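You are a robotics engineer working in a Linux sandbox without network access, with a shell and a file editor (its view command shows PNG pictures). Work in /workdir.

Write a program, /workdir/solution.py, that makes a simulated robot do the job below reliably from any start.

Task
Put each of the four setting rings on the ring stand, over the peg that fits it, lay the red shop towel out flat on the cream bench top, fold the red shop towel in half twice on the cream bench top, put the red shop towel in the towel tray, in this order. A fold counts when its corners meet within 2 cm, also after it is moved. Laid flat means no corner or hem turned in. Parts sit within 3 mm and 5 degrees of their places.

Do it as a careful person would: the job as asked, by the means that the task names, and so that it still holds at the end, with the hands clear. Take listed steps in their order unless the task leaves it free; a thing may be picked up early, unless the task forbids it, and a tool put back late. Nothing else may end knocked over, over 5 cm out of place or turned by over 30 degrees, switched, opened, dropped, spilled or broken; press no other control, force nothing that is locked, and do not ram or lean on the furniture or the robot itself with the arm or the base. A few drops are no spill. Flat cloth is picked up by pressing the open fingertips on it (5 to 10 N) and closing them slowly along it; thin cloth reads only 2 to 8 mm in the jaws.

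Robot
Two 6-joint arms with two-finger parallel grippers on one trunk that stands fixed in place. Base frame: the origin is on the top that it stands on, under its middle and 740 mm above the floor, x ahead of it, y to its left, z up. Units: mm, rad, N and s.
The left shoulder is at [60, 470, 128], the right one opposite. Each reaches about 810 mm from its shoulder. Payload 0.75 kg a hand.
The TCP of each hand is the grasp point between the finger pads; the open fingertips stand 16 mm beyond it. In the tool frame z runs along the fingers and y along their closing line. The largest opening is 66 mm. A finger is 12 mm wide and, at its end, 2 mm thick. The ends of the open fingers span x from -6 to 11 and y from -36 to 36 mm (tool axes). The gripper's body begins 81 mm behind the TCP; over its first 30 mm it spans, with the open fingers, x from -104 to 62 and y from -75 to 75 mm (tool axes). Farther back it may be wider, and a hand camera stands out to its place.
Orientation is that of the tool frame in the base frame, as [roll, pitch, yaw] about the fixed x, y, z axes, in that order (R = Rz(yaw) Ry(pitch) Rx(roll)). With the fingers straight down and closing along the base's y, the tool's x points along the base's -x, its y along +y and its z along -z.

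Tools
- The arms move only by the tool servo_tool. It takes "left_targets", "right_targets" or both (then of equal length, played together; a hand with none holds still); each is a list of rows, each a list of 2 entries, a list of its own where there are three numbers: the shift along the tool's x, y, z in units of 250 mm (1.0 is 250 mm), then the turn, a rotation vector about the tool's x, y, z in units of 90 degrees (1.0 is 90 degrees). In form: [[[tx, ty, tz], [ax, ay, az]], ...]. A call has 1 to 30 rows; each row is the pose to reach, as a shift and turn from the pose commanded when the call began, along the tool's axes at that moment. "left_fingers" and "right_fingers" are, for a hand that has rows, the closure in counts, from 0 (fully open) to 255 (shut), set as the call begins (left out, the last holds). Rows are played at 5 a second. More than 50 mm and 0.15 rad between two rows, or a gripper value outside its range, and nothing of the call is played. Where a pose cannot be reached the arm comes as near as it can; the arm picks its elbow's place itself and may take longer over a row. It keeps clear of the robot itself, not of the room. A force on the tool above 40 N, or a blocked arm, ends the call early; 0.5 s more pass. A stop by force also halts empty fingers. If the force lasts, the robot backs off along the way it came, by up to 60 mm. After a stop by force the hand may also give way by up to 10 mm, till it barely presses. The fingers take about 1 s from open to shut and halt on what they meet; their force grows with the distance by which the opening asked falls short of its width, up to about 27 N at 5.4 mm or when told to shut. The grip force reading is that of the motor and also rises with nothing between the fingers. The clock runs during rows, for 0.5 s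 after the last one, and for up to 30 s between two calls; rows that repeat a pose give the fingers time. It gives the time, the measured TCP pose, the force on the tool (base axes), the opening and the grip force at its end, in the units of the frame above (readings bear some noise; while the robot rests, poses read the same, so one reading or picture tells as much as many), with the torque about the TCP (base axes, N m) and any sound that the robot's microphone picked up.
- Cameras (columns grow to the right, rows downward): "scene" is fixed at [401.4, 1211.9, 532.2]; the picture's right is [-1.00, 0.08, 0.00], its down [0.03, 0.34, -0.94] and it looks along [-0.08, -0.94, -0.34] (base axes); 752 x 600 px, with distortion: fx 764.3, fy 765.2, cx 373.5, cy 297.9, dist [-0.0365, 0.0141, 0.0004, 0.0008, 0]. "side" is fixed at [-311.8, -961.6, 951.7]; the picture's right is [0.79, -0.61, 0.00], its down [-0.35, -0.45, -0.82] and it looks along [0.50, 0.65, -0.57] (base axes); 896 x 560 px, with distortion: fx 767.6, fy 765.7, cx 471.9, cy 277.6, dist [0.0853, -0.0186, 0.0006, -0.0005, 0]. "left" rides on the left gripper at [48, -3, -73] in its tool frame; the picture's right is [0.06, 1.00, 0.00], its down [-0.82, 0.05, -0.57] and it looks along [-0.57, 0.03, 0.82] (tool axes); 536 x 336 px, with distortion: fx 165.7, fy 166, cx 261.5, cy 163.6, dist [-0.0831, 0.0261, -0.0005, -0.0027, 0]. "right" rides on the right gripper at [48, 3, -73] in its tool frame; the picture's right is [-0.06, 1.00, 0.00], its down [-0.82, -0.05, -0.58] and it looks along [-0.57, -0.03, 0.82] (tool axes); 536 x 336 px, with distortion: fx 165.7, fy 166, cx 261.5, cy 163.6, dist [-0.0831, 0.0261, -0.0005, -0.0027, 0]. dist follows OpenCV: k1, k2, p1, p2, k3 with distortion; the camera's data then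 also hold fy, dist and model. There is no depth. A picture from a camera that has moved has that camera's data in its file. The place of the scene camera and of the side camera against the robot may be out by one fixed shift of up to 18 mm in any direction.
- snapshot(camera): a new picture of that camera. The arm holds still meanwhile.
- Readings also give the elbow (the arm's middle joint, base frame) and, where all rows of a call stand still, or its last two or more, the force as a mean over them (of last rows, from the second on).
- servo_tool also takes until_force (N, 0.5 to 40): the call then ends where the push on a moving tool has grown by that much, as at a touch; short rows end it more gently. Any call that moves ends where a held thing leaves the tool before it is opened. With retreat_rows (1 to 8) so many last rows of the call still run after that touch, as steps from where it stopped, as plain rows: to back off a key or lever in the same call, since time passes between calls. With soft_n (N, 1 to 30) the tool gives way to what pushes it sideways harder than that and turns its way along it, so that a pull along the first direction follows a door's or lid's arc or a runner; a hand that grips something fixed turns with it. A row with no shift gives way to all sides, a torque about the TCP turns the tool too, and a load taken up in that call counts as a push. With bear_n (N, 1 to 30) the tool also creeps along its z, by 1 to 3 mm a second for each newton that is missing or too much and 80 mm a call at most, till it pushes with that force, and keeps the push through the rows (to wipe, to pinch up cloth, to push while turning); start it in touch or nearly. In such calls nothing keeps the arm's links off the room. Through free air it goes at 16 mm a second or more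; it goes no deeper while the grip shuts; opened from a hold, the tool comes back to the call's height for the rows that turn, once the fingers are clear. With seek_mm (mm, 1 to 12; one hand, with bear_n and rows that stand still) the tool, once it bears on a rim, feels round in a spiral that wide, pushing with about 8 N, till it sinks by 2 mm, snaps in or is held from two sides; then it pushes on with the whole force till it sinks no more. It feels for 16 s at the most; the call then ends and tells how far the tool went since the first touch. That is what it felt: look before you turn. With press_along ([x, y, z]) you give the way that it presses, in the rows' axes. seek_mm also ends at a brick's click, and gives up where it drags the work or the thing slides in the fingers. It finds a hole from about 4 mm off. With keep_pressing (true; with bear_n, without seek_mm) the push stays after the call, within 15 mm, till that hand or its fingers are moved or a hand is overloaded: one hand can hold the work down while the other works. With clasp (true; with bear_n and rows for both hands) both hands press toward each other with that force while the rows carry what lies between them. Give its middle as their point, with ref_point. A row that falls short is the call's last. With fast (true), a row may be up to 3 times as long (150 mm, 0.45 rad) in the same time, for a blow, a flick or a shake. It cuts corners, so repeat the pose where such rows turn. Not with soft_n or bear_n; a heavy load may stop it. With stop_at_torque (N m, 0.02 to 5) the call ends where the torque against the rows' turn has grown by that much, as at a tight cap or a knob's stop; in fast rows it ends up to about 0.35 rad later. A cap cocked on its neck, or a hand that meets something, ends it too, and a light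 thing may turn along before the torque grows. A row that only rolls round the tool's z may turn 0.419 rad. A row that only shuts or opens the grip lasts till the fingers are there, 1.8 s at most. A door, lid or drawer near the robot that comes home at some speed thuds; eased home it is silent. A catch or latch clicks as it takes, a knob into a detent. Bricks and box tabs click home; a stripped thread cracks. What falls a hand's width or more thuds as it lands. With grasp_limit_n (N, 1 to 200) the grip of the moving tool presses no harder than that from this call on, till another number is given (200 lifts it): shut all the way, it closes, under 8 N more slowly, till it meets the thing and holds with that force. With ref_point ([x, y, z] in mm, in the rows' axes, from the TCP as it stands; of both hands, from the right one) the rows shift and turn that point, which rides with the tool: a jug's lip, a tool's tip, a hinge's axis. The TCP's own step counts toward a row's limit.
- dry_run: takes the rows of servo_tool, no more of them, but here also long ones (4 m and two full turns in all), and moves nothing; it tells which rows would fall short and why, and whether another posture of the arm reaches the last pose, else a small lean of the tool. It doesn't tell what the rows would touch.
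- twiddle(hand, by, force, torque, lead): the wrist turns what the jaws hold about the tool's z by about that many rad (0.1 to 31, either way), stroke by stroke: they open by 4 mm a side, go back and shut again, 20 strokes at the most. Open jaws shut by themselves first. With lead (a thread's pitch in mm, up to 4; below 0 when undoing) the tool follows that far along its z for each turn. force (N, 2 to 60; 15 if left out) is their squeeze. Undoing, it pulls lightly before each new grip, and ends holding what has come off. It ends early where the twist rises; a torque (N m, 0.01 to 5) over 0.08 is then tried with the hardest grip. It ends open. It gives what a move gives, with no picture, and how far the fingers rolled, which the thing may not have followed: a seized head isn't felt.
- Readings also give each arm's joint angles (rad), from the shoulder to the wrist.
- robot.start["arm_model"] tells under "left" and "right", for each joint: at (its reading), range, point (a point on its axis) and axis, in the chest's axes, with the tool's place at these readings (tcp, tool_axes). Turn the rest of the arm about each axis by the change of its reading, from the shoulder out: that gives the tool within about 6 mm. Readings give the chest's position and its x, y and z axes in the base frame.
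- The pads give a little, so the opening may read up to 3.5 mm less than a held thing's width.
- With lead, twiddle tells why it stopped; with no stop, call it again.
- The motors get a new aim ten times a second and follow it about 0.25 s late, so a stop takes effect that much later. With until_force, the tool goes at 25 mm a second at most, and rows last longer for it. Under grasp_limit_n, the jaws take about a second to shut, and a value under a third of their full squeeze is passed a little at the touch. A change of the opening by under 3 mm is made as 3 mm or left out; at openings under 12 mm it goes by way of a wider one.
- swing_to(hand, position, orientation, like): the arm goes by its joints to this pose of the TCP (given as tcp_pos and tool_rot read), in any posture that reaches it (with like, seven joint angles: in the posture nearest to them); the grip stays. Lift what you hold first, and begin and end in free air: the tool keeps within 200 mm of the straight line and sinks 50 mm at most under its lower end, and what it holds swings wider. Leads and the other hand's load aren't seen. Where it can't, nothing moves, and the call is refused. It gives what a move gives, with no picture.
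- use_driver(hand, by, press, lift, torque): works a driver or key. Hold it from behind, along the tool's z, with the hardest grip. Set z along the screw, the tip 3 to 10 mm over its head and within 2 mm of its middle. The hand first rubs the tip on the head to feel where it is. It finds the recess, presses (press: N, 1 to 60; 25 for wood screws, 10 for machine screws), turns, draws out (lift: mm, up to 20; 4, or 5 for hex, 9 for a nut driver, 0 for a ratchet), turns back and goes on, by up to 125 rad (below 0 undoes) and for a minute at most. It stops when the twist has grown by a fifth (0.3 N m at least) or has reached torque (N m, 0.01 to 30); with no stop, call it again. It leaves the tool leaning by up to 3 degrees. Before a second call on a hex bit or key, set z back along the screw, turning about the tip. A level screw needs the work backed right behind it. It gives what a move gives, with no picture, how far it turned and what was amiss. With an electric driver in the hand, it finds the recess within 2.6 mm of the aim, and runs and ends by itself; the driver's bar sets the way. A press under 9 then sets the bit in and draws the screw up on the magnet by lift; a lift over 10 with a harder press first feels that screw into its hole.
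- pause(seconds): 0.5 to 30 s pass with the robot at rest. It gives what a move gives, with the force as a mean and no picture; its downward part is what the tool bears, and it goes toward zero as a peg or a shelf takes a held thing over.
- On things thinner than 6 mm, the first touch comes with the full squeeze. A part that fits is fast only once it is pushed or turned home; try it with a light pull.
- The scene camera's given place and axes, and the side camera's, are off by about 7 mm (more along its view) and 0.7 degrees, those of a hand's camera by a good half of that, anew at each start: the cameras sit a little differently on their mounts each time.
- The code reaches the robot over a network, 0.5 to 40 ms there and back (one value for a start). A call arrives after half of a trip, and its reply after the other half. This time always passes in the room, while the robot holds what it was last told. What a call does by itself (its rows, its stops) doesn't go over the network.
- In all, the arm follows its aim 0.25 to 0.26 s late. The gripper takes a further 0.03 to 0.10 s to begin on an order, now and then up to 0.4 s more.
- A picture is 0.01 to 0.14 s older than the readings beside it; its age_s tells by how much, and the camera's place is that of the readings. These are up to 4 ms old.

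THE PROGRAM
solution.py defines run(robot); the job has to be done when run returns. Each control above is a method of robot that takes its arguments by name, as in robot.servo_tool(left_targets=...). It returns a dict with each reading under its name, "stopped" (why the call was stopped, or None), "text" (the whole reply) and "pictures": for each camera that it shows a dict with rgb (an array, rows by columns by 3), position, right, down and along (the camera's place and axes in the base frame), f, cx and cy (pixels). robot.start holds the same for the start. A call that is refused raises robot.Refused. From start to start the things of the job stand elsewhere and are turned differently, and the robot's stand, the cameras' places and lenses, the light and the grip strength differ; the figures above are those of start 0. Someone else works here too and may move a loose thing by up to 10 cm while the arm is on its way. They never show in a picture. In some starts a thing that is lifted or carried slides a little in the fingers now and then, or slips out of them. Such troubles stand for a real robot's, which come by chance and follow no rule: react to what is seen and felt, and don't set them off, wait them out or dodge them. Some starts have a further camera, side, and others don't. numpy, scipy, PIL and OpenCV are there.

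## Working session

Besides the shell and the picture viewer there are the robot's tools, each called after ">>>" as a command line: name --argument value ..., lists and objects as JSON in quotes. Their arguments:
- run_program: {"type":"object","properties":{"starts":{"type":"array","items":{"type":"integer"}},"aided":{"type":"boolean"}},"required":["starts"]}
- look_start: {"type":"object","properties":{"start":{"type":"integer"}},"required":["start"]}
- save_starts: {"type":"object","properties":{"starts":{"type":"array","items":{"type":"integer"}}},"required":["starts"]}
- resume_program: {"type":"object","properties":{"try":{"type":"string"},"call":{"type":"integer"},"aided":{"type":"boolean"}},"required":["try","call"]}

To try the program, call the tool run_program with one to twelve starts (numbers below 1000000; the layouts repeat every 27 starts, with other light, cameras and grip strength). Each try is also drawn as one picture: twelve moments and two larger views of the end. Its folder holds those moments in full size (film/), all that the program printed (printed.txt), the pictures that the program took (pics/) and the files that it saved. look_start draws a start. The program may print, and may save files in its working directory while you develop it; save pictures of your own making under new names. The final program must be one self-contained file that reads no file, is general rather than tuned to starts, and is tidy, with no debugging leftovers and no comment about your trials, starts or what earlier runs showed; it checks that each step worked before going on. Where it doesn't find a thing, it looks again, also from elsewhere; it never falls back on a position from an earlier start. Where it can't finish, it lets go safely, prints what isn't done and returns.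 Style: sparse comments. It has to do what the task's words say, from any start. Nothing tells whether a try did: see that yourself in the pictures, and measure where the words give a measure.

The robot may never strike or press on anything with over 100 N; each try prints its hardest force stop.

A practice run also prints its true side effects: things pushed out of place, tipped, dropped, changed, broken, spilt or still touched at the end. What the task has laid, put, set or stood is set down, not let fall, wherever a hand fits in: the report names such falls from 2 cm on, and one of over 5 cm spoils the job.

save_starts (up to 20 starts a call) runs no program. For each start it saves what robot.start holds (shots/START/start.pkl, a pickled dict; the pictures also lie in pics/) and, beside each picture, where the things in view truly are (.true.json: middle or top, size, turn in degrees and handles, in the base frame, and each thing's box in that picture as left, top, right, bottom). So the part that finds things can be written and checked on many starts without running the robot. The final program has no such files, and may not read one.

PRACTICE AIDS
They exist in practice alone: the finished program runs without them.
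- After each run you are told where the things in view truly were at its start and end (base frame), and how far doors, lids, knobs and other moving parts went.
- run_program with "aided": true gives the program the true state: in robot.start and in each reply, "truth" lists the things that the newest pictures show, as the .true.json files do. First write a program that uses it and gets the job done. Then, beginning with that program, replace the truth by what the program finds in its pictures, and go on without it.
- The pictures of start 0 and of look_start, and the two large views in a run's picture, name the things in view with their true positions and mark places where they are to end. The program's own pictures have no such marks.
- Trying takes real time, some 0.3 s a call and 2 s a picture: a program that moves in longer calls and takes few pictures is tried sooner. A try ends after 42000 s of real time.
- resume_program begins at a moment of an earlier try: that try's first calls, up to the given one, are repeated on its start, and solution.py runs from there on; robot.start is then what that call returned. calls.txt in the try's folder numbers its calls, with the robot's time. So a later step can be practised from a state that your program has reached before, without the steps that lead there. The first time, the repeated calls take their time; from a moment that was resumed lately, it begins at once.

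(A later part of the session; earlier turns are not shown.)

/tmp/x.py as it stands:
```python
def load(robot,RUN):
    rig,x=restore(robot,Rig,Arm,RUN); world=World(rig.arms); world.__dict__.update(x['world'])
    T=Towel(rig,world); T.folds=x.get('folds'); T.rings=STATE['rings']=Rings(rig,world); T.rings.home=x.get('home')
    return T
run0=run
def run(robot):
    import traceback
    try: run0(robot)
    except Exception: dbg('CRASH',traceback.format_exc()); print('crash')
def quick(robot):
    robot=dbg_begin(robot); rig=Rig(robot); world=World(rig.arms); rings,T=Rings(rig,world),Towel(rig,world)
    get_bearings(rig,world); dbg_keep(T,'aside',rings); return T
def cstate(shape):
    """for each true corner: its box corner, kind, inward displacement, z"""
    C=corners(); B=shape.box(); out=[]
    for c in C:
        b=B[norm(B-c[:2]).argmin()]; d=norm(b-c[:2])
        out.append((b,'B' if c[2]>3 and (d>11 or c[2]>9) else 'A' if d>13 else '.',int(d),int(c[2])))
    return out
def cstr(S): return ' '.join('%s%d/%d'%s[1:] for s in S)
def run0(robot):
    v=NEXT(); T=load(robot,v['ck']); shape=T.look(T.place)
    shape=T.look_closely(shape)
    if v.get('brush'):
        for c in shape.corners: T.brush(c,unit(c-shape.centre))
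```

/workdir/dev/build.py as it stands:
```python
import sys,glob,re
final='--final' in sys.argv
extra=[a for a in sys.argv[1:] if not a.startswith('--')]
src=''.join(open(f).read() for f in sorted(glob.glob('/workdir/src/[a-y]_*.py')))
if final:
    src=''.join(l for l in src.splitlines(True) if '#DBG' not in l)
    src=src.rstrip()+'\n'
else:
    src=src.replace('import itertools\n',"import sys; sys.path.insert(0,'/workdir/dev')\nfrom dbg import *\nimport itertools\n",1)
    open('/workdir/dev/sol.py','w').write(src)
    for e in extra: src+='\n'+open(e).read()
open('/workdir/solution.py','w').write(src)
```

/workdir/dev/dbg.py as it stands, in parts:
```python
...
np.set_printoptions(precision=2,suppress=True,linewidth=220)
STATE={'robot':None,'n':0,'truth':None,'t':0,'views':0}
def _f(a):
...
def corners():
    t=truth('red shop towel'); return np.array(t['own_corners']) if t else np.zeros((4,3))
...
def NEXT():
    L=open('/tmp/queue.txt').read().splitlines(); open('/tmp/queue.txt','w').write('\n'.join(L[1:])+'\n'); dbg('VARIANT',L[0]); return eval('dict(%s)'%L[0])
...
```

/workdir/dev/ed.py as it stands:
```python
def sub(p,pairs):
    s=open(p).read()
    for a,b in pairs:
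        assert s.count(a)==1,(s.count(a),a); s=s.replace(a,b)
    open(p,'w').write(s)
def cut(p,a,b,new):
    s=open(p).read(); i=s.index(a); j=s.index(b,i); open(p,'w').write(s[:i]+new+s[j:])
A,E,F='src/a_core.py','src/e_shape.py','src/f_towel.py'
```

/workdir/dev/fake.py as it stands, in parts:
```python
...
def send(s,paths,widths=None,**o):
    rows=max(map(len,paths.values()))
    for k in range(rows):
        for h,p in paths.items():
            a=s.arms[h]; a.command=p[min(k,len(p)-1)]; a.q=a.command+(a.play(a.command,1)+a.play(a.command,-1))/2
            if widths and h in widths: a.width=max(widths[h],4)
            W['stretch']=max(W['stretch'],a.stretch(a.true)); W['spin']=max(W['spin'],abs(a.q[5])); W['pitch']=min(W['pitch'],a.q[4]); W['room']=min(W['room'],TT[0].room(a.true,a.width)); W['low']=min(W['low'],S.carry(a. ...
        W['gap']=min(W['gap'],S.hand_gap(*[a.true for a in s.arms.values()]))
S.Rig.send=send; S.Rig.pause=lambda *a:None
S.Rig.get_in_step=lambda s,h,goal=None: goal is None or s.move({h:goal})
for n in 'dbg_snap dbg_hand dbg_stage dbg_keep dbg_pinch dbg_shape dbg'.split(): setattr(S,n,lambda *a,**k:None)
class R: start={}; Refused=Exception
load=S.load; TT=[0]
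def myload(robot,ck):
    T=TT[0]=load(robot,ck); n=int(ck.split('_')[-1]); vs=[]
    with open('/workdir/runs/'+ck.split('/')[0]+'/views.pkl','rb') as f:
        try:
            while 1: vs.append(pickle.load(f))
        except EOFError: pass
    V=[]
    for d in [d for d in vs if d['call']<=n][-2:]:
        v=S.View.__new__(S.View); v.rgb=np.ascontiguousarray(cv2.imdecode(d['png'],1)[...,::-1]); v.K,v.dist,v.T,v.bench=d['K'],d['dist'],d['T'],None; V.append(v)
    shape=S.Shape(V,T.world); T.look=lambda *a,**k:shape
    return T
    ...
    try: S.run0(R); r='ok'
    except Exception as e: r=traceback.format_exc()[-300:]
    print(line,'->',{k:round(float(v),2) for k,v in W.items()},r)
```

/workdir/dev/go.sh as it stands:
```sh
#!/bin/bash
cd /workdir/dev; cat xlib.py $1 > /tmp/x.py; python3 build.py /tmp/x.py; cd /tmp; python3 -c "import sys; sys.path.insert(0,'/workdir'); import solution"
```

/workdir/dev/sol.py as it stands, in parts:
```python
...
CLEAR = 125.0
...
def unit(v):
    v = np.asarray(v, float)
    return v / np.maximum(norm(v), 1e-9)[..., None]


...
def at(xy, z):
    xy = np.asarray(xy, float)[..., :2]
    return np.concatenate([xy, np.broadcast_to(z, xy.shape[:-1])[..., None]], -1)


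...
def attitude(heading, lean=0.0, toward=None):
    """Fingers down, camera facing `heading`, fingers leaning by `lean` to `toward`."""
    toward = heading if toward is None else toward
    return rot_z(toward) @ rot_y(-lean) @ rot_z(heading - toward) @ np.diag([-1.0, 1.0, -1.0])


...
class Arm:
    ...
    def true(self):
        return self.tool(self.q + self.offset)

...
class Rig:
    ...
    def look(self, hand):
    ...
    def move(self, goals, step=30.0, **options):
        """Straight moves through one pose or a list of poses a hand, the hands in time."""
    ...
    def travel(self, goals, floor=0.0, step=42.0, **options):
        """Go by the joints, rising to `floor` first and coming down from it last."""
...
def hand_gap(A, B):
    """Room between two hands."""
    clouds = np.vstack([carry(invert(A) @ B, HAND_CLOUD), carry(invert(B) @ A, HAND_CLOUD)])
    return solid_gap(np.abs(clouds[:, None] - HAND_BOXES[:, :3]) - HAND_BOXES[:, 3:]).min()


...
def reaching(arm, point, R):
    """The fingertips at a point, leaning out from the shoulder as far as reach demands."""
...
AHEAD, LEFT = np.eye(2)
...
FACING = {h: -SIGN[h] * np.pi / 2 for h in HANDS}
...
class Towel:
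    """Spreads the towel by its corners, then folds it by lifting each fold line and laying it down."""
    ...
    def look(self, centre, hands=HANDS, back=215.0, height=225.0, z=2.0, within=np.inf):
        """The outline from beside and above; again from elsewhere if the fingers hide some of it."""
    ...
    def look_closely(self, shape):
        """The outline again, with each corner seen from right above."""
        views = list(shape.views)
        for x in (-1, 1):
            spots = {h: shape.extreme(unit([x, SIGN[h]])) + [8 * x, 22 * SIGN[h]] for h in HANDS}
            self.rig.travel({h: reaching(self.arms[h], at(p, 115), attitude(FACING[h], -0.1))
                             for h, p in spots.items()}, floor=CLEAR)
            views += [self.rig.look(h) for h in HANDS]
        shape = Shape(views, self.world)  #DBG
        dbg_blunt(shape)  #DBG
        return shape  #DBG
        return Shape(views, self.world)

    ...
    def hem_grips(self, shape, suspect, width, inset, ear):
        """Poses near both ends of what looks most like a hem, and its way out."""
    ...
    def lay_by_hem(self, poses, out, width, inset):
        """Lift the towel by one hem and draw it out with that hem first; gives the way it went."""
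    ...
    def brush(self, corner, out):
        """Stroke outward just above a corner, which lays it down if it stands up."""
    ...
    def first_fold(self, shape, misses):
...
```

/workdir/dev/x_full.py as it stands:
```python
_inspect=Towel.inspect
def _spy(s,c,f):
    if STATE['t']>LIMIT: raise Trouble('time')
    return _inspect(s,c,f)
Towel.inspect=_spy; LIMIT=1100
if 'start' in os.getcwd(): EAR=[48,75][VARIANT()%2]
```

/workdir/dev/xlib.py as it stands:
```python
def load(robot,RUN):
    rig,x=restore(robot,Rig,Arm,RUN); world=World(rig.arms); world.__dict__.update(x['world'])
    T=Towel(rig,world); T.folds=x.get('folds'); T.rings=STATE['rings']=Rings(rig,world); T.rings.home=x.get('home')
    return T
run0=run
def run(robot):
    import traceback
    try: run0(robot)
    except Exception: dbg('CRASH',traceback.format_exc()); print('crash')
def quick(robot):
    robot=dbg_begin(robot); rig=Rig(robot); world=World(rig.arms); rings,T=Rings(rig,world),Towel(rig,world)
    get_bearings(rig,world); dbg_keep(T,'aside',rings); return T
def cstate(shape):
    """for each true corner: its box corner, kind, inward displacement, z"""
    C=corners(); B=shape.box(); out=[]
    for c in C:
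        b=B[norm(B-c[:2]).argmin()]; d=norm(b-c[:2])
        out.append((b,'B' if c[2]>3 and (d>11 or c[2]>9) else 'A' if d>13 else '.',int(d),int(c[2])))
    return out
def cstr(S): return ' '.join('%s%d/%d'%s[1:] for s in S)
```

```bash
cd /workdir && sed -i 's/T.look=lambda \*a,\*\*k:shape/T.look=lambda *a,**k:shape; T.rig.look=lambda h:V[0]/; s/traceback.format_exc()\[-300:\]/traceback.format_exc()[-120:]/; s/dbg_shape dbg/dbg_shape dbg_blunt dbg/' dev/fake.py && grep brush /tmp/queue.txt > /tmp/q2; mv /tmp/q2 /tmp/queue.txt; python3 dev/fake.py
```

```text
ck='070_start10/ck_212',brush=1 -> {'stretch': 537.78, 'spin': 2.36, 'pitch': 0.78, 'gap': -10.88, 'room': 17.47, 'low': 38.04} ok
ck='070_start21/ck_195',brush=1 -> {'stretch': 536.85, 'spin': 2.33, 'pitch': 0.8, 'gap': -11.15, 'room': 15.93, 'low': 38.07} ok
ck='070_start40/ck_305',brush=1 -> {'stretch': 586.18, 'spin': 1.48, 'pitch': 0.79, 'gap': 18.77, 'room': 13.87, 'low': 29.49} ok
ck='070_start64/ck_364',brush=1 -> {'stretch': 519.9, 'spin': 2.41, 'pitch': 0.78, 'gap': -7.59, 'room': 15.57, 'low': 38.72} ok
ck='070_start67/ck_188',brush=1 -> {'stretch': 523.02, 'spin': 2.49, 'pitch': 0.76, 'gap': -10.88, 'room': 21.77, 'low': 38.65} ok
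ck='070_start75/ck_189',brush=1 -> {'stretch': 531.6, 'spin': 2.36, 'pitch': 0.8, 'gap': -7.06, 'room': 14.03, 'low': 38.32} ok
ck='070_start91/ck_216',brush=1 -> {'stretch': 586.58, 'spin': 1.43, 'pitch': 0.81, 'gap': 14.26, 'room': 37.04, 'low': 35.66} ok
```

```bash
cd /workdir && python3 - <<'E'
import sys; sys.path.insert(0,'dev')
from ed import *
sub('dev/fake.py',[("        W['gap']=min(W['gap'],S.hand_gap(*[a.true for a in s.arms.values()]))","""        g=S.hand_gap(*[a.true for a in s.arms.values()])
        if g<W['gap']: W['gap']=g; WH[0]='>'.join(f.name for f in traceback.extract_stack()[2:-2])+str([a.true[:3,3].round().tolist() for a in s.arms.values()])"""),("load=S.load;","WH=[0]; load=S.load;"),("W.items()},r)","W.items()},r,WH[0] if W['gap']<15 else '')")])
E
python3 dev/fake.py | head -3
```

```text
ck='070_start10/ck_212',brush=1 -> {'stretch': 537.78, 'spin': 2.36, 'pitch': 0.78, 'gap': -10.88, 'room': 17.47, 'low': 38.04} ok look_closely>travel[[240.0, 160.0, 139.0], [244.0, -101.0, 136.0]]
ck='070_start21/ck_195',brush=1 -> {'stretch': 536.85, 'spin': 2.33, 'pitch': 0.8, 'gap': -11.15, 'room': 15.93, 'low': 38.07} ok look_closely>travel[[236.0, 165.0, 139.0], [240.0, -96.0, 135.0]]
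ck='070_start40/ck_305',brush=1 -> {'stretch': 586.18, 'spin': 1.48, 'pitch': 0.79, 'gap': 18.77, 'room': 13.87, 'low': 29.49} ok 
```

```bash
cd /workdir && python3 - <<'E'
import sys; sys.path.insert(0,'dev')
from ed import *
sub(F,[("""            self.rig.travel({h: reaching(self.arms[h], at(p, 115), attitude(FACING[h], -0.1))
                             for h, p in spots.items()}, floor=CLEAR)
""","""            self.rig.move({h: reaching(self.arms[h], at(p, 115), attitude(FACING[h], -0.1)) for h, p in spots.items()}, 42)
""")])
E
cat > dev/x_q.py <<'E'
def run0(robot):
    v=NEXT(); T=load(robot,v['ck']); shape=T.look(T.place)
    shape=T.look_closely(shape); k=v['k']
    if k<4: c=shape.corners[k]; T.brush(c,unit(c-shape.centre)); Towel.look(T,shape.centre)
    elif k==4: T.first_fold(shape,0)
    else:
        poses,out=T.hem_grips(shape,AHEAD*2*(k*2-11),38,23,20); T.lay_by_hem(poses,out,38,23)
E
for c in 070_start10/ck_212 070_start40/ck_305 070_start67/ck_188 ; do for k in 0 1 2 3 4 5 6; do echo "ck='$c',k=$k"; done; done > /tmp/queue.txt; dev/go.sh x_q.py; python3 dev/fake.py | sed "s/'//g"
```

```text
ck=070_start10/ck_212,k=0 -> {stretch: 539.88, spin: 1.02, pitch: 0.78, gap: 39.11, room: 17.47, low: 43.79} ok 
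ck=070_start10/ck_212,k=1 -> {stretch: 539.88, spin: 2.36, pitch: 0.86, gap: 39.11, room: 34.89, low: 41.72} ok 
ck=070_start10/ck_212,k=2 -> {stretch: 539.88, spin: 0.88, pitch: 1.16, gap: 39.11, room: 37.29, low: 38.05} ok 
ck=070_start10/ck_212,k=3 -> {stretch: 539.88, spin: 0.88, pitch: 1.03, gap: 39.11, room: 34.0, low: 40.19} ok 
ck=070_start10/ck_212,k=4 -> {stretch: 537.78, spin: 0.96, pitch: 0.87, gap: 16.98, room: 37.29, low: 39.19} ok 
ck=070_start10/ck_212,k=5 -> {stretch: 580.45, spin: 0.97, pitch: 1.02, gap: 20.92, room: 37.29, low: 34.44}                                                                                              ~~~~~^^^^^^
KeyError: t0
 
ck=070_start10/ck_212,k=6 -> {stretch: 579.66, spin: 0.94, pitch: 0.78, gap: 21.24, room: 31.3, low: 39.72}                                                                                              ~~~~~^^^^^^
KeyError: t0
 
ck=070_start40/ck_305,k=0 -> {stretch: 580.63, spin: 1.48, pitch: 0.79, gap: 62.65, room: 63.88, low: 42.28} ok 
ck=070_start40/ck_305,k=1 -> {stretch: 580.63, spin: 1.26, pitch: 0.9, gap: 62.59, room: 51.1, low: 39.21} ok 
ck=070_start40/ck_305,k=2 -> {stretch: 585.14, spin: 1.09, pitch: 1.03, gap: 62.22, room: 48.97, low: 29.49} ok 
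ck=070_start40/ck_305,k=3 -> {stretch: 597.01, spin: 1.09, pitch: 1.26, gap: 63.85, room: 14.39, low: 35.71} ok 
ck=070_start40/ck_305,k=4 -> {stretch: 577.91, spin: 1.08, pitch: 0.98, gap: 13.07, room: 42.77, low: 35.08} ok first_fold>sweep>move[[220.0, 167.0, 106.0], [220.0, -97.0, 104.0]]
ck=070_start40/ck_305,k=5 -> {stretch: 592.42, spin: 1.17, pitch: 1.26, gap: 13.72, room: 14.14, low: 32.69}                                                                                              ~~~~~^^^^^^
KeyError: t0
 lay_by_hem>fling[[299.0, 169.0, 249.0], [298.0, -98.0, 250.0]]
ck=070_start40/ck_305,k=6 -> {stretch: 579.9, spin: 1.08, pitch: 0.85, gap: 10.43, room: 63.88, low: 38.37}                                                                                              ~~~~~^^^^^^
KeyError: t0
 lay_by_hem>hoist_abreast>hoist>move[[272.0, 170.0, 309.0], [273.0, -91.0, 307.0]]
ck=070_start67/ck_188,k=0 -> {stretch: 559.33, spin: 1.25, pitch: 0.76, gap: 45.44, room: 32.9, low: 43.74} ok 
ck=070_start67/ck_188,k=1 -> {stretch: 559.33, spin: 2.49, pitch: 0.85, gap: 45.44, room: 24.36, low: 41.6} ok 
ck=070_start67/ck_188,k=2 -> {stretch: 559.33, spin: 0.9, pitch: 1.08, gap: 45.44, room: 21.77, low: 38.66} ok 
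ck=070_start67/ck_188,k=3 -> {stretch: 559.33, spin: 0.9, pitch: 1.07, gap: 45.44, room: 32.9, low: 39.25} ok 
ck=070_start67/ck_188,k=4 -> {stretch: 523.02, spin: 0.97, pitch: 0.9, gap: 16.1, room: 32.9, low: 39.66} ok 
ck=070_start67/ck_188,k=5 -> {stretch: 580.53, spin: 1.07, pitch: 0.96, gap: 21.97, room: 32.9, low: 35.35}                                                                                              ~~~~~^^^^^^
KeyError: t0
 
ck=070_start67/ck_188,k=6 -> {stretch: 580.21, spin: 0.95, pitch: 0.77, gap: 19.98, room: 17.59, low: 39.68}                                                                                              ~~~~~^^^^^^
KeyError: t0
 
```

```bash
cd /workdir && sed -i "s/^STATE={'robot':None,/STATE={'t0':0,'robot':None,/" dev/dbg.py && dev/go.sh x_full.py
```

```text
(no output)
```

>>> run_program --starts '[108,109,110,111,112,113,114,115,116,117,119,120]' --aided true

```text
start 108: the program ran to its end; ended at 1176 s after 694 calls; force stops 0; side effects: none; picture: runs/071_start108/film.png
truly, at the start (base frame, mm): ring stand middle [487.0, 239.0, 21.0], turned 158.0 degrees; tiny setting ring middle [488.0, 97.0, 8.0], turned 14.0 degrees; small setting ring middle [294.0, -151.0, 8.0], turned 102.0 degrees; middle setting ring middle [648.0, -409.0, 8.0], turned -145.0 degrees; large setting ring middle [569.0, -43.0, 8.0], turned 83.0 degrees; red shop towel middle [337.0, 360.0, 19.0], its own corners [[314.0, 357.0, 1.0], [277.0, 303.0, 15.0], [287.0, 283.0, 11.0], [408.0, 411.0, 1.0]], 25% lying open; cream bench top top [335.0, 30.0, 0.0], turned -90.0 degrees; towel tray top [320.0, -320.0, 4.0], turned -90.0 degrees; towel tray middle [320.0, -320.0, 15.0], turned -90.0 degrees
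truly, at the end (base frame, mm): ring stand middle [494.0, 236.0, 21.0], turned 161.0 degrees; tiny setting ring middle [580.0, 206.0, 28.0], turned 27.0 degrees; small setting ring middle [531.0, 223.0, 28.0], turned 111.0 degrees; middle setting ring middle [477.0, 242.0, 28.0], turned -106.0 degrees; large setting ring middle [414.0, 264.0, 28.0], turned 127.0 degrees; red shop towel middle [404.0, 46.0, 5.0], its own corners [[420.0, 222.0, 1.0], [274.0, 100.0, 1.0], [443.0, -164.0, 2.0], [290.0, -1.0, 17.0]], 51% lying open; cream bench top top [335.0, 30.0, 0.0], turned -90.0 degrees; towel tray top [320.0, -320.0, 4.0], turned -90.0 degrees; towel tray middle [320.0, -320.0, 15.0], turned -90.0 degrees
Stopped: time
Not done: the towel laid flat, the towel folded twice, the towel in the tray

start 109: the program ran to its end; ended at 1132 s after 660 calls; force stops 0; side effects: none; picture: runs/071_start109/film.png
truly, at the start (base frame, mm): ring stand middle [521.0, 296.0, 21.0], turned 118.0 degrees; tiny setting ring middle [547.0, -1.0, 8.0], turned -171.0 degrees; small setting ring middle [665.0, -152.0, 8.0], turned 128.0 degrees; middle setting ring middle [455.0, -120.0, 8.0], turned 163.0 degrees; large setting ring middle [490.0, 89.0, 8.0], turned -61.0 degrees; red shop towel middle [338.0, 379.0, 18.0], its own corners [[318.0, 374.0, 1.0], [287.0, 315.0, 20.0], [287.0, 292.0, 12.0], [400.0, 445.0, 1.0]], 24% lying open; cream bench top top [335.0, 30.0, 0.0], turned -90.0 degrees; towel tray top [320.0, -320.0, 4.0], turned -90.0 degrees; towel tray middle [320.0, -320.0, 15.0], turned -90.0 degrees
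truly, at the end (base frame, mm): ring stand middle [528.0, 296.0, 21.0], turned 119.0 degrees; tiny setting ring middle [573.0, 215.0, 28.0], turned 171.0 degrees; small setting ring middle [547.0, 260.0, 28.0], turned 173.0 degrees; middle setting ring middle [519.0, 311.0, 28.0], turned -154.0 degrees; large setting ring middle [487.0, 369.0, 28.0], turned -36.0 degrees; red shop towel middle [301.0, 102.0, 9.0], its own corners [[210.0, 170.0, 1.0], [272.0, 194.0, 15.0], [275.0, 149.0, 1.0], [224.0, 154.0, 9.0]], 29% lying open; cream bench top top [335.0, 30.0, 0.0], turned -90.0 degrees; towel tray top [320.0, -320.0, 4.0], turned -90.0 degrees; towel tray middle [320.0, -320.0, 15.0], turned -90.0 degrees
Stopped: time
Not done: the towel folded twice, the towel in the tray

start 110: the program ran to its end; ended at 1349 s after 804 calls; force stops 0; side effects: none; picture: runs/071_start110/film.png
truly, at the start (base frame, mm): ring stand middle [343.0, 215.0, 21.0], turned 80.0 degrees; tiny setting ring middle [316.0, -70.0, 8.0], turned 58.0 degrees; small setting ring middle [495.0, -452.0, 8.0], turned 78.0 degrees; middle setting ring middle [520.0, -140.0, 8.0], turned 68.0 degrees; large setting ring middle [466.0, 15.0, 8.0], turned 126.0 degrees; red shop towel middle [325.0, 430.0, 17.0], its own corners [[296.0, 432.0, 1.0], [257.0, 374.0, 25.0], [294.0, 389.0, 15.0], [389.0, 520.0, 1.0]], 29% lying open; cream bench top top [285.0, 80.0, 0.0], turned -90.0 degrees; towel tray top [270.0, -270.0, 4.0], turned -90.0 degrees; towel tray middle [270.0, -270.0, 15.0], turned -90.0 degrees
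truly, at the end (base frame, mm): ring stand middle [330.0, 215.0, 21.0], turned 90.0 degrees; tiny setting ring middle [330.0, 123.0, 28.0], turned 74.0 degrees; small setting ring middle [330.0, 175.0, 28.0], turned 167.0 degrees; middle setting ring middle [330.0, 233.0, 28.0], turned 99.0 degrees; large setting ring middle [330.0, 298.0, 28.0], turned 124.0 degrees; red shop towel middle [318.0, 23.0, 7.0], its own corners [[268.0, 193.0, 1.0], [283.0, -10.0, 1.0], [493.0, -105.0, 1.0], [186.0, -86.0, 1.0]], 54% lying open; cream bench top top [285.0, 80.0, 0.0], turned -90.0 degrees; towel tray top [270.0, -270.0, 4.0], turned -90.0 degrees; towel tray middle [270.0, -270.0, 15.0], turned -90.0 degrees
Stopped: time
Stopped: the ring stand isn't back in its place
Not done: the towel laid flat, the towel folded twice, the towel in the tray

start 111: the program ran to its end; ended at 1143 s after 666 calls; force stops 0; side effects: none; picture: runs/071_start111/film.png
truly, at the start (base frame, mm): ring stand middle [570.0, 260.0, 21.0], turned 19.0 degrees; tiny setting ring middle [351.0, 41.0, 8.0], turned 4.0 degrees; small setting ring middle [543.0, -434.0, 8.0], turned 14.0 degrees; middle setting ring middle [579.0, -7.0, 8.0], turned 16.0 degrees; large setting ring middle [450.0, 118.0, 8.0], turned -154.0 degrees; red shop towel middle [306.0, 360.0, 16.0], its own corners [[279.0, 352.0, 1.0], [255.0, 291.0, 19.0], [257.0, 308.0, 21.0], [370.0, 458.0, 1.0]], 26% lying open; cream bench top top [335.0, 30.0, 0.0], turned -90.0 degrees; towel tray top [320.0, -320.0, 4.0], turned -90.0 degrees; towel tray middle [320.0, -320.0, 15.0], turned -90.0 degrees
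truly, at the end (base frame, mm): ring stand middle [574.0, 269.0, 21.0], turned 22.0 degrees; tiny setting ring middle [489.0, 235.0, 28.0], turned 43.0 degrees; small setting ring middle [537.0, 254.0, 28.0], turned 142.0 degrees; middle setting ring middle [591.0, 276.0, 28.0], turned 72.0 degrees; large setting ring middle [652.0, 301.0, 28.0], turned -69.0 degrees; red shop towel middle [417.0, 66.0, 3.0], its own corners [[551.0, -100.0, 4.0], [255.0, -76.0, 1.0], [277.0, 237.0, 1.0], [543.0, 160.0, 2.0]], 94% lying open; cream bench top top [335.0, 30.0, 0.0], turned -90.0 degrees; towel tray top [320.0, -320.0, 4.0], turned -90.0 degrees; towel tray middle [320.0, -320.0, 15.0], turned -90.0 degrees
Stopped: time
Not done: the towel laid flat, the towel folded twice, the towel in the tray

start 112: the program ran to its end; ended at 1162 s after 694 calls; force stops 0; side effects: none; picture: runs/071_start112/film.png
truly, at the start (base frame, mm): ring stand middle [560.0, 264.0, 21.0], turned -152.0 degrees; tiny setting ring middle [477.0, -7.0, 8.0], turned 144.0 degrees; small setting ring middle [543.0, -361.0, 8.0], turned -165.0 degrees; middle setting ring middle [651.0, -282.0, 8.0], turned 96.0 degrees; large setting ring middle [498.0, -98.0, 8.0], turned 33.0 degrees; red shop towel middle [349.0, 376.0, 18.0], its own corners [[330.0, 380.0, 1.0], [271.0, 357.0, 18.0], [290.0, 329.0, 11.0], [439.0, 419.0, 1.0]], 27% lying open; cream bench top top [335.0, 30.0, 0.0], turned -90.0 degrees; towel tray top [320.0, -320.0, 4.0], turned -90.0 degrees; towel tray middle [320.0, -320.0, 15.0], turned -90.0 degrees
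truly, at the end (base frame, mm): ring stand middle [566.0, 273.0, 21.0], turned -152.0 degrees; tiny setting ring middle [647.0, 316.0, 28.0], turned -139.0 degrees; small setting ring middle [602.0, 292.0, 28.0], turned 5.0 degrees; middle setting ring middle [550.0, 264.0, 28.0], turned -149.0 degrees; large setting ring middle [491.0, 234.0, 28.0], turned 110.0 degrees; red shop towel middle [425.0, 2.0, 8.0], its own corners [[420.0, 65.0, 1.0], [356.0, -122.0, 23.0], [322.0, -140.0, 1.0], [386.0, 139.0, 1.0]], 49% lying open; cream bench top top [335.0, 30.0, 0.0], turned -90.0 degrees; towel tray top [320.0, -320.0, 4.0], turned -90.0 degrees; towel tray middle [320.0, -320.0, 15.0], turned -90.0 degrees
Stopped: time
Not done: the towel laid flat, the towel folded twice, the towel in the tray

start 113: the program ran to its end; ended at 1168 s after 678 calls; force stops 0; side effects: none; picture: runs/071_start113/film.png
truly, at the start (base frame, mm): ring stand middle [425.0, 207.0, 21.0], turned -159.0 degrees; tiny setting ring middle [403.0, 1.0, 8.0], turned -90.0 degrees; small setting ring middle [614.0, -466.0, 8.0], turned 121.0 degrees; middle setting ring middle [622.0, -362.0, 8.0], turned -3.0 degrees; large setting ring middle [412.0, -120.0, 8.0], turned 74.0 degrees; red shop towel middle [343.0, 358.0, 15.0], its own corners [[314.0, 357.0, 1.0], [281.0, 300.0, 24.0], [309.0, 297.0, 8.0], [411.0, 414.0, 1.0]], 30% lying open; cream bench top top [335.0, 30.0, 0.0], turned -90.0 degrees; towel tray top [320.0, -320.0, 4.0], turned -90.0 degrees; towel tray middle [320.0, -320.0, 15.0], turned -90.0 degrees
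truly, at the end (base frame, mm): ring stand middle [432.0, 212.0, 21.0], turned -158.0 degrees; tiny setting ring middle [517.0, 247.0, 28.0], turned -51.0 degrees; small setting ring middle [469.0, 227.0, 28.0], turned -178.0 degrees; middle setting ring middle [414.0, 205.0, 28.0], turned 47.0 degrees; large setting ring middle [354.0, 181.0, 28.0], turned 150.0 degrees; red shop towel middle [259.0, 27.0, 4.0], its own corners [[103.0, -123.0, 4.0], [382.0, -109.0, 1.0], [372.0, 151.0, 10.0], [113.0, 187.0, 1.0]], 90% lying open; cream bench top top [335.0, 30.0, 0.0], turned -90.0 degrees; towel tray top [320.0, -320.0, 4.0], turned -90.0 degrees; towel tray middle [320.0, -320.0, 15.0], turned -90.0 degrees
Stopped: time
Not done: the towel laid flat, the towel folded twice, the towel in the tray

start 114: the program ran to its end; ended at 1017 s after 596 calls; force stops 0; side effects: none; picture: runs/071_start114/film.png
truly, at the start (base frame, mm): ring stand middle [407.0, 264.0, 21.0], turned 170.0 degrees; tiny setting ring middle [563.0, 35.0, 8.0], turned 156.0 degrees; small setting ring middle [543.0, -308.0, 8.0], turned 19.0 degrees; middle setting ring middle [477.0, -393.0, 8.0], turned -75.0 degrees; large setting ring middle [412.0, 128.0, 8.0], turned 100.0 degrees; red shop towel middle [273.0, 484.0, 19.0], its own corners [[248.0, 470.0, 1.0], [203.0, 436.0, 18.0], [216.0, 447.0, 22.0], [316.0, 568.0, 1.0]], 25% lying open; cream bench top top [285.0, 80.0, 0.0], turned -90.0 degrees; towel tray top [270.0, -270.0, 4.0], turned -90.0 degrees; towel tray middle [270.0, -270.0, 15.0], turned -90.0 degrees
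truly, at the end (base frame, mm): ring stand middle [412.0, 270.0, 21.0], turned 176.0 degrees; tiny setting ring middle [505.0, 265.0, 28.0], turned -175.0 degrees; small setting ring middle [453.0, 268.0, 28.0], turned 99.0 degrees; middle setting ring middle [394.0, 271.0, 28.0], turned 18.0 degrees; large setting ring middle [329.0, 275.0, 28.0], turned 114.0 degrees; red shop towel middle [274.0, -282.0, 9.0], its own corners [[211.0, -200.0, 18.0], [201.0, -211.0, 5.0], [202.0, -205.0, 12.0], [211.0, -198.0, 15.0]], 26% lying open; cream bench top top [285.0, 80.0, 0.0], turned -90.0 degrees; towel tray top [270.0, -270.0, 4.0], turned -90.0 degrees; towel tray middle [270.0, -270.0, 15.0], turned -90.0 degrees
Done.

start 115: the program ran to its end; ended at 1182 s after 694 calls; force stops 0; side effects: none; picture: runs/071_start115/film.png
truly, at the start (base frame, mm): ring stand middle [527.0, 318.0, 21.0], turned 86.0 degrees; tiny setting ring middle [417.0, 5.0, 8.0], turned 16.0 degrees; small setting ring middle [631.0, -110.0, 8.0], turned 122.0 degrees; middle setting ring middle [618.0, -465.0, 8.0], turned -24.0 degrees; large setting ring middle [552.0, -156.0, 8.0], turned 102.0 degrees; red shop towel middle [273.0, 329.0, 19.0], its own corners [[255.0, 322.0, 1.0], [223.0, 259.0, 10.0], [207.0, 273.0, 7.0], [371.0, 427.0, 4.0]], 22% lying open; cream bench top top [335.0, 30.0, 0.0], turned -90.0 degrees; towel tray top [320.0, -320.0, 4.0], turned -90.0 degrees; towel tray middle [320.0, -320.0, 15.0], turned -90.0 degrees
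truly, at the end (base frame, mm): ring stand middle [528.0, 315.0, 21.0], turned 96.0 degrees; tiny setting ring middle [538.0, 224.0, 28.0], turned 29.0 degrees; small setting ring middle [532.0, 275.0, 28.0], turned 124.0 degrees; middle setting ring middle [527.0, 333.0, 28.0], turned 80.0 degrees; large setting ring middle [519.0, 398.0, 28.0], turned 146.0 degrees; red shop towel middle [286.0, 38.0, 3.0], its own corners [[217.0, 193.0, 1.0], [230.0, -114.0, 12.0], [216.0, -118.0, 12.0], [207.0, 188.0, 4.0]], 50% lying open; cream bench top top [335.0, 30.0, 0.0], turned -90.0 degrees; towel tray top [320.0, -320.0, 4.0], turned -90.0 degrees; towel tray middle [320.0, -320.0, 15.0], turned -90.0 degrees
Stopped: time
Not done: the towel folded twice, the towel in the tray

start 116: the program ran to its end; ended at 1235 s after 691 calls; force stops 0; side effects: none; picture: runs/071_start116/film.png
truly, at the start (base frame, mm): ring stand middle [382.0, 253.0, 21.0], turned -151.0 degrees; tiny setting ring middle [386.0, 92.0, 8.0], turned -64.0 degrees; small setting ring middle [516.0, -115.0, 8.0], turned 130.0 degrees; middle setting ring middle [606.0, -106.0, 8.0], turned -152.0 degrees; large setting ring middle [476.0, -310.0, 8.0], turned -149.0 degrees; red shop towel middle [272.0, 496.0, 17.0], its own corners [[258.0, 473.0, 1.0], [224.0, 427.0, 17.0], [219.0, 413.0, 21.0], [330.0, 612.0, 1.0]], 23% lying open; cream bench top top [285.0, 80.0, 0.0], turned -90.0 degrees; towel tray top [270.0, -270.0, 4.0], turned -90.0 degrees; towel tray middle [270.0, -270.0, 15.0], turned -90.0 degrees
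truly, at the end (base frame, mm): ring stand middle [390.0, 252.0, 21.0], turned -146.0 degrees; tiny setting ring middle [466.0, 303.0, 28.0], turned -10.0 degrees; small setting ring middle [424.0, 274.0, 28.0], turned -106.0 degrees; middle setting ring middle [375.0, 241.0, 28.0], turned -55.0 degrees; large setting ring middle [320.0, 205.0, 28.0], turned -37.0 degrees; red shop towel middle [398.0, 78.0, 8.0], its own corners [[336.0, 162.0, 34.0], [216.0, 31.0, 1.0], [448.0, -109.0, 14.0], [411.0, 122.0, 1.0]], 59% lying open; cream bench top top [285.0, 80.0, 0.0], turned -90.0 degrees; towel tray top [270.0, -270.0, 4.0], turned -90.0 degrees; towel tray middle [270.0, -270.0, 15.0], turned -90.0 degrees
Stopped: time
Not done: the towel laid flat, the towel folded twice, the towel in the tray

start 117: the program ran to its end; ended at 1184 s after 686 calls; force stops 0; side effects: none; picture: runs/071_start117/film.png
truly, at the start (base frame, mm): ring stand middle [608.0, 155.0, 21.0], turned 114.0 degrees; tiny setting ring middle [588.0, -255.0, 8.0], turned 43.0 degrees; small setting ring middle [675.0, -354.0, 8.0], turned -114.0 degrees; middle setting ring middle [523.0, -487.0, 8.0], turned 120.0 degrees; large setting ring middle [344.0, -44.0, 8.0], turned 178.0 degrees; red shop towel middle [306.0, 323.0, 17.0], its own corners [[290.0, 316.0, 1.0], [248.0, 265.0, 19.0], [254.0, 259.0, 17.0], [340.0, 444.0, 1.0]], 25% lying open; cream bench top top [335.0, -70.0, 0.0], turned -90.0 degrees; towel tray top [320.0, -420.0, 4.0], turned -90.0 degrees; towel tray middle [320.0, -420.0, 15.0], turned -90.0 degrees
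truly, at the end (base frame, mm): ring stand middle [615.0, 150.0, 21.0], turned 115.0 degrees; tiny setting ring middle [654.0, 66.0, 28.0], turned 120.0 degrees; small setting ring middle [632.0, 114.0, 28.0], turned -46.0 degrees; middle setting ring middle [607.0, 166.0, 28.0], turned -162.0 degrees; large setting ring middle [579.0, 225.0, 28.0], turned -156.0 degrees; red shop towel middle [249.0, 8.0, 4.0], its own corners [[388.0, -149.0, 4.0], [135.0, -127.0, 1.0], [96.0, 164.0, 5.0], [398.0, 157.0, 13.0]], 90% lying open; cream bench top top [335.0, -70.0, 0.0], turned -90.0 degrees; towel tray top [320.0, -420.0, 4.0], turned -90.0 degrees; towel tray middle [320.0, -420.0, 15.0], turned -90.0 degrees
Stopped: time
Not done: the towel laid flat, the towel folded twice, the towel in the tray

start 119: the program ran to its end; ended at 1174 s after 694 calls; force stops 0; side effects: none; picture: runs/071_start119/film.png
truly, at the start (base frame, mm): ring stand middle [435.0, 294.0, 21.0], turned 91.0 degrees; tiny setting ring middle [529.0, -393.0, 8.0], turned -160.0 degrees; small setting ring middle [442.0, -352.0, 8.0], turned 17.0 degrees; middle setting ring middle [365.0, -67.0, 8.0], turned -164.0 degrees; large setting ring middle [598.0, 82.0, 8.0], turned 142.0 degrees; red shop towel middle [303.0, 444.0, 16.0], its own corners [[279.0, 436.0, 1.0], [238.0, 390.0, 17.0], [258.0, 380.0, 14.0], [366.0, 529.0, 1.0]], 28% lying open; cream bench top top [285.0, 80.0, 0.0], turned -90.0 degrees; towel tray top [270.0, -270.0, 4.0], turned -90.0 degrees; towel tray middle [270.0, -270.0, 15.0], turned -90.0 degrees
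truly, at the end (base frame, mm): ring stand middle [437.0, 303.0, 21.0], turned 89.0 degrees; tiny setting ring middle [436.0, 211.0, 28.0], turned -96.0 degrees; small setting ring middle [436.0, 263.0, 28.0], turned 71.0 degrees; middle setting ring middle [436.0, 320.0, 28.0], turned -169.0 degrees; large setting ring middle [437.0, 387.0, 28.0], turned 171.0 degrees; red shop towel middle [430.0, 101.0, 18.0], its own corners [[490.0, 70.0, 1.0], [446.0, 123.0, 1.0], [315.0, 37.0, 2.0], [336.0, 81.0, 9.0]], 24% lying open; cream bench top top [285.0, 80.0, 0.0], turned -90.0 degrees; towel tray top [270.0, -270.0, 4.0], turned -90.0 degrees; towel tray middle [270.0, -270.0, 15.0], turned -90.0 degrees
Stopped: time
Not done: the towel laid flat, the towel folded twice, the towel in the tray

start 120: the program ran to its end; ended at 1181 s after 633 calls; force stops 0; side effects: none; picture: runs/071_start120/film.png
truly, at the start (base frame, mm): ring stand middle [356.0, 209.0, 21.0], turned 67.0 degrees; tiny setting ring middle [425.0, -413.0, 8.0], turned 143.0 degrees; small setting ring middle [492.0, -37.0, 8.0], turned -123.0 degrees; middle setting ring middle [448.0, -207.0, 8.0], turned 24.0 degrees; large setting ring middle [394.0, -54.0, 8.0], turned -136.0 degrees; red shop towel middle [308.0, 477.0, 17.0], its own corners [[281.0, 460.0, 1.0], [249.0, 410.0, 25.0], [272.0, 445.0, 25.0], [355.0, 577.0, 1.0]], 26% lying open; cream bench top top [285.0, 80.0, 0.0], turned -90.0 degrees; towel tray top [270.0, -270.0, 4.0], turned -90.0 degrees; towel tray middle [270.0, -270.0, 15.0], turned -90.0 degrees
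truly, at the end (base frame, mm): ring stand middle [362.0, 211.0, 21.0], turned 68.0 degrees; tiny setting ring middle [327.0, 126.0, 28.0], turned -166.0 degrees; small setting ring middle [346.0, 174.0, 28.0], turned -135.0 degrees; middle setting ring middle [368.0, 227.0, 28.0], turned 78.0 degrees; large setting ring middle [393.0, 289.0, 28.0], turned -170.0 degrees; red shop towel middle [247.0, 50.0, 7.0], its own corners [[97.0, -100.0, 1.0], [402.0, -71.0, 12.0], [291.0, 108.0, 9.0], [118.0, 213.0, 1.0]], 77% lying open; cream bench top top [285.0, 80.0, 0.0], turned -90.0 degrees; towel tray top [270.0, -270.0, 4.0], turned -90.0 degrees; towel tray middle [270.0, -270.0, 15.0], turned -90.0 degrees
Stopped: time
Not done: the towel laid flat, the towel folded twice, the towel in the tray
```

```bash
cd /workdir && python3 dev/seq.py 071; grep -h "KEEP aside" runs/071_*/log.txt | tr '\n' ' '
```

```text
071_start108 .30 | U303 .28 .39 | U337 .40 .49 | L371 t02 .52 | U394 .40 .54 | U428 .48 .66 | L460 t03 .99 (.2 B18/8/3 .2 A38/1/14) | brush3@484 .99 (.2 B19/8/3 .2 A33/1/11) | L507 t03 1.0 (.2 .1 .1 A35/1/12) | brush3@528 1.0 (.2 .1 .1 A31/1/10) | L551 t03 .93 | L575 t03 1.0 (.1 A15/1/1 .4 A32/1/12) | brush3@599 1.0 (.1 A15/1/-0 .4 A30/1/10) | L622 t03 .89 | U646 .36 [668 1132s] FAILED time [694 1176s] END ['the towel laid flat', 'the towel folded twice', 'the towel in the tray']
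071_start109 !stopped in row 6 (rig .23 | U291 .20 .60 | L327 t23 1.0 (.-1 .0 .3 .2) FLAT .52 | STEP1@364 [7,9,9,7] .26 | STEP2@380 [11,14,10,10] .28 | STEP3@400 [5,5,14,14] | U408 .23 !stopped (left hand):  .23 | U442 .28 .47 | L477 t13 .47 | U501 .34 .83 | L536 t12 1.0 (.1 .3 .2 A14/1/11) | brush3@557 1.0 (.2 .4 .2 .9) | L580 t03 1.0 (.1 .0 .3 B2/11/7) | brush3@601 1.0 (.1 .1 .2 .6) FLAT .52 | STEP1@631 [11,11,10,10] [644 1104s] FAILED time [660 1132s] END ['the towel folded twice', 'the towel in the tray'] [4.15 0.15 0.03] 12:29
071_start110 !missed the tiny ring .28 | U287 .29 !stopped in row 4 (rig .15 | U322 .28 .57 | L358 t03 1.0 (.2 .2 .2 .1) FLAT .52 | STEP1@395 [8,8,7,7] .27 | STEP2@411 [8,9,9,8] | U419 .29 .63 | L454 t12 .92 | L478 t03 .89 | L502 t12 1.0 (.2 B7/11/3 .2 A13/1/0) FLAT .49 | STEP1@539 [8,8,19,19] .26 | STEP2@555 [4,8,8,4] | U563 .23 .37 | U602 .37 [624 1104s] FAILED time [803 1346s] FAILED the ring stand isn't back in its place [804 1349s] END ['the towel laid flat', 'the towel folded twice', 'the towel in the tray']
071_start111 .26 | U269 .28 .45 | L305 t13 .46 | U329 .41 .58 !miss .60 | L377 t23 1.0 (.1 A17/1/10 .2 .2) | brush1@398 1.0 (.1 A17/1/9 .1 .2) | L421 t01 .96 (A14/1/4 .4 .1 .1) | L454 t23 .91 | L478 t01 .95 (.1 .2 .4 .1) | L511 t23 .99 (.1 .1 .3 .2) FLAT .53 | STEP1@548 [18,27,27,18] !stopped (right hand): .51 | U572 .41 .56 | L608 t03 .95 (.2 A18/1/-0 A16/1/2 A45/1/6) | L638 t12 [647 1114s] FAILED time [666 1143s] END ['the towel laid flat', 'the towel folded twice', 'the towel in the tray']
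071_start112 !stopped in row 6 (lef !stopped in row 6 (rig .26 | U328 .35 .47 | L363 t23 1.0 (.2 .1 .1 B15/12/11) | brush3@384 1.0 (.2 .2 .1 B10/14/11) | L407 t23 1.0 (.4 A20/1/5 .2 B10/15/11) | brush3@428 1.0 (.4 A16/1/6 .1 B10/14/11) | L451 t23 .97 (.1 .2 .1 A35/1/7) | brush3@472 1.0 (.1 .3 .1 A37/1/6) | L495 t23 1.0 (.5 A17/1/9 .0 A41/1/15) | brush1@516 | brush3@521 1.0 (.5 A17/1/10 .1 A43/1/19) | L544 t23 .96 (.1 A14/1/9 A18/1/2 .1) | brush1@565 .96 (.1 .10 A17/1/2 .1) | U587 .40 | U620 .27 .41 | U655 .30 [678 1132s] FAILED time [694 1162s] END ['the towel laid flat', 'the towel folded twice', 'the towel in the tray']
071_start113 !the middle ring has m .30 | U295 .35 .56 !miss .55 | L345 t01 .54 | U369 .35 .50 | L413 t23 .55 | L437 t03 .51 | U460 .38 .54 | L494 t12 .97 (.2 A21/1/13 .4 .1) | brush1@515 1.0 (.2 A25/1/15 .3 .1) | L538 t12 .89 | L562 t12 .96 (.2 A39/1/15 A31/1/4 .2) | brush1@583 .97 (.2 A46/1/16 A34/1/5 .3) | L606 t12 1.0 (.2 A31/1/16 .2 .1) | brush1@627 1.0 (.3 A33/1/16 .2 .2) | L650 t12 [659 1136s] FAILED time [678 1168s] END ['the towel laid flat', 'the towel folded twice', 'the towel in the tray']
071_start114 .25 | U274 .30 .36 | U307 .37 .56 | L339 t02 .63 | L363 t03 1.0 (.3 .1 .2 .1) FLAT .52 | STEP1@400 [28,28,12,12] | L409 t03 1.0 (.3 .6 .3 .2) FLAT .52 | STEP1@446 [11,11,7,7] .25 | STEP2@462 [5,12,8,5] | U470 .25 .61 | L512 t23 .99 (.4 B13/12/4 B10/11/5 .2) FLAT .52 | STEP1@549 [8,20,20,8] .25 | STEP2@565 [6,42,11,6] .27 | STEP3@581 [4,9,9,4] [596 1017s] END [] [2.8  6.79 0.11] 12:26:10
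071_start115 !missed the small ring .22 | U305 .33 .54 | L341 t23 .88 | L365 t23 .99 (.3 A18/1/4 .1 .3) | L395 t01 .93 | L419 t23 .88 | L443 t01 1.0 (.2 B9/10/10 .3 .2) | brush1@467 1.0 (.3 .7 .3 .1) FLAT .53 | STEP1@500 [7,10,10,7] .31 | STEP2@516 [28,28,47,71] | U524 .20 !the towel is out of r .22 | U545 .42 .65 | L579 t01 1.0 (B13/6/4 A29/1/10 .0 .0) | brush1@600 1.0 (B12/6/4 A29/1/10 .1 .1) | L623 t01 1.0 (B14/6/4 .4 .3 A17/3/1) FLAT [657 1119s] FAILED time [694 1182s] END ['the towel folded twice', 'the towel in the tray'] [-0.77 -2.11  0.16] 12
071_start116 !missed the small ring .23 | U302 .39 .69 | L337 t23 .98 (.-2 .2 .1 A86/1/18) | brush3@358 .99 (.-2 .1 .2 A90/1/22) | L381 t23 .99 (.5 .1 .2 .2) FLAT .55 | STEP1@418 [46,17,17,46] !miss .55 | L441 t01 .52 | U464 .18 .27 | U509 .29 .44 | U545 .42 .63 | L578 t12 .99 (.-1 .2 .2 .2) FLAT .51 | STEP1@615 [20,20,17,17] .29 | STEP2@631 [21,14,14,21] | U639 .25 [664 1183s] FAILED time [691 1235s] END ['the towel laid flat', 'the towel folded twice', 'the towel in the tray']
071_start117 .26 | U284 .20 !the towel is out of r .23 | U304 .17 !the towel is out of r .17 | U324 .34 .62 | L359 t01 .66 | L383 t12 .97 (A16/2/1 .1 A16/1/2 A62/1/14) | brush3@404 .98 (A14/1/1 .2 A15/1/1 A60/1/12) | L427 t03 1.0 (.2 .1 .1 A30/1/13) | brush3@451 1.0 (.1 .0 .1 A25/1/11) | L474 t03 1.0 (.2 .1 .0 B47/11/14) | brush3@498 1.0 (.2 .2 .0 B43/8/19) | L524 t23 .94 (.4 .2 .2 B56/8/16) | brush3@545 .95 (.6 .2 .2 B63/4/19) | L568 t23 .92 | U591 .38 .61 | L625 t01 .97 (B22/5/4 A63/1/6 B12/9/2 B10/13/8) | brush3@646 .97 (B22/5/4 A63/1/6 B12/9/2 B9/13/7) | L669 t03 [678 1169s] FAILED time [686 1184s] END ['the towel laid flat', 'the towel folded twice', 'the towel in the tray']
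071_start119 .28 | U290 .35 .62 !miss .63 !miss .63 !miss .64 | U380 .48 .78 | L414 t23 1.0 (B3/10/3 .2 .4 B31/4/12) | brush3@435 1.0 (.1 .1 .4 B35/4/18) | L458 t23 1.0 (.3 .2 .4 A21/1/12) | brush3@482 1.0 (.2 .3 .4 A21/1/10) | L505 t23 1.0 (.3 .1 .4 A21/1/12) | brush3@526 1.0 (.3 .1 .4 A21/1/11) | L549 t23 1.0 (.3 .2 .4 A22/1/13) | brush3@570 1.0 (.3 .2 .4 A22/1/11) | L593 t23 1.0 (.2 .1 .4 A23/1/12) | brush3@614 1.0 (.2 .2 .5 A21/1/11) | U636 .41 !stopped (right hand): .40 | U669 .26 !the towel is out of r [678 1139s] FAILED time [694 1174s] END ['the towel laid flat', 'the towel folded twice', 'the towel in the tray']
071_start120 !missed the large ring .26 !miss .27 | U317 .30 .42 | U349 .21 .50 | L385 t01 .99 (.2 .2 .4 .2) FLAT .52 | STEP1@425 [12,14,14,12] .27 | STEP2@441 [26,37,31,26] | U449 .26 .53 !miss .53 | L500 t13 .61 | L524 t13 .47 | U547 .46 | L581 t23 .52 | L605 t12 [614 1144s] FAILED time [633 1181s] END ['the towel laid flat', 'the towel folded twice', 'the towel in the tray']
[230 351s] KEEP aside [219 327s] KEEP aside [214 340s] KEEP aside [197 323s] KEEP aside [256 392s] KEEP aside [223 357s] KEEP aside [201 299s] KEEP aside [233 380s] KEEP aside [229 356s] KEEP aside [211 347s] KEEP aside [218 342s] KEEP aside [232 387s] KEEP aside 
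```

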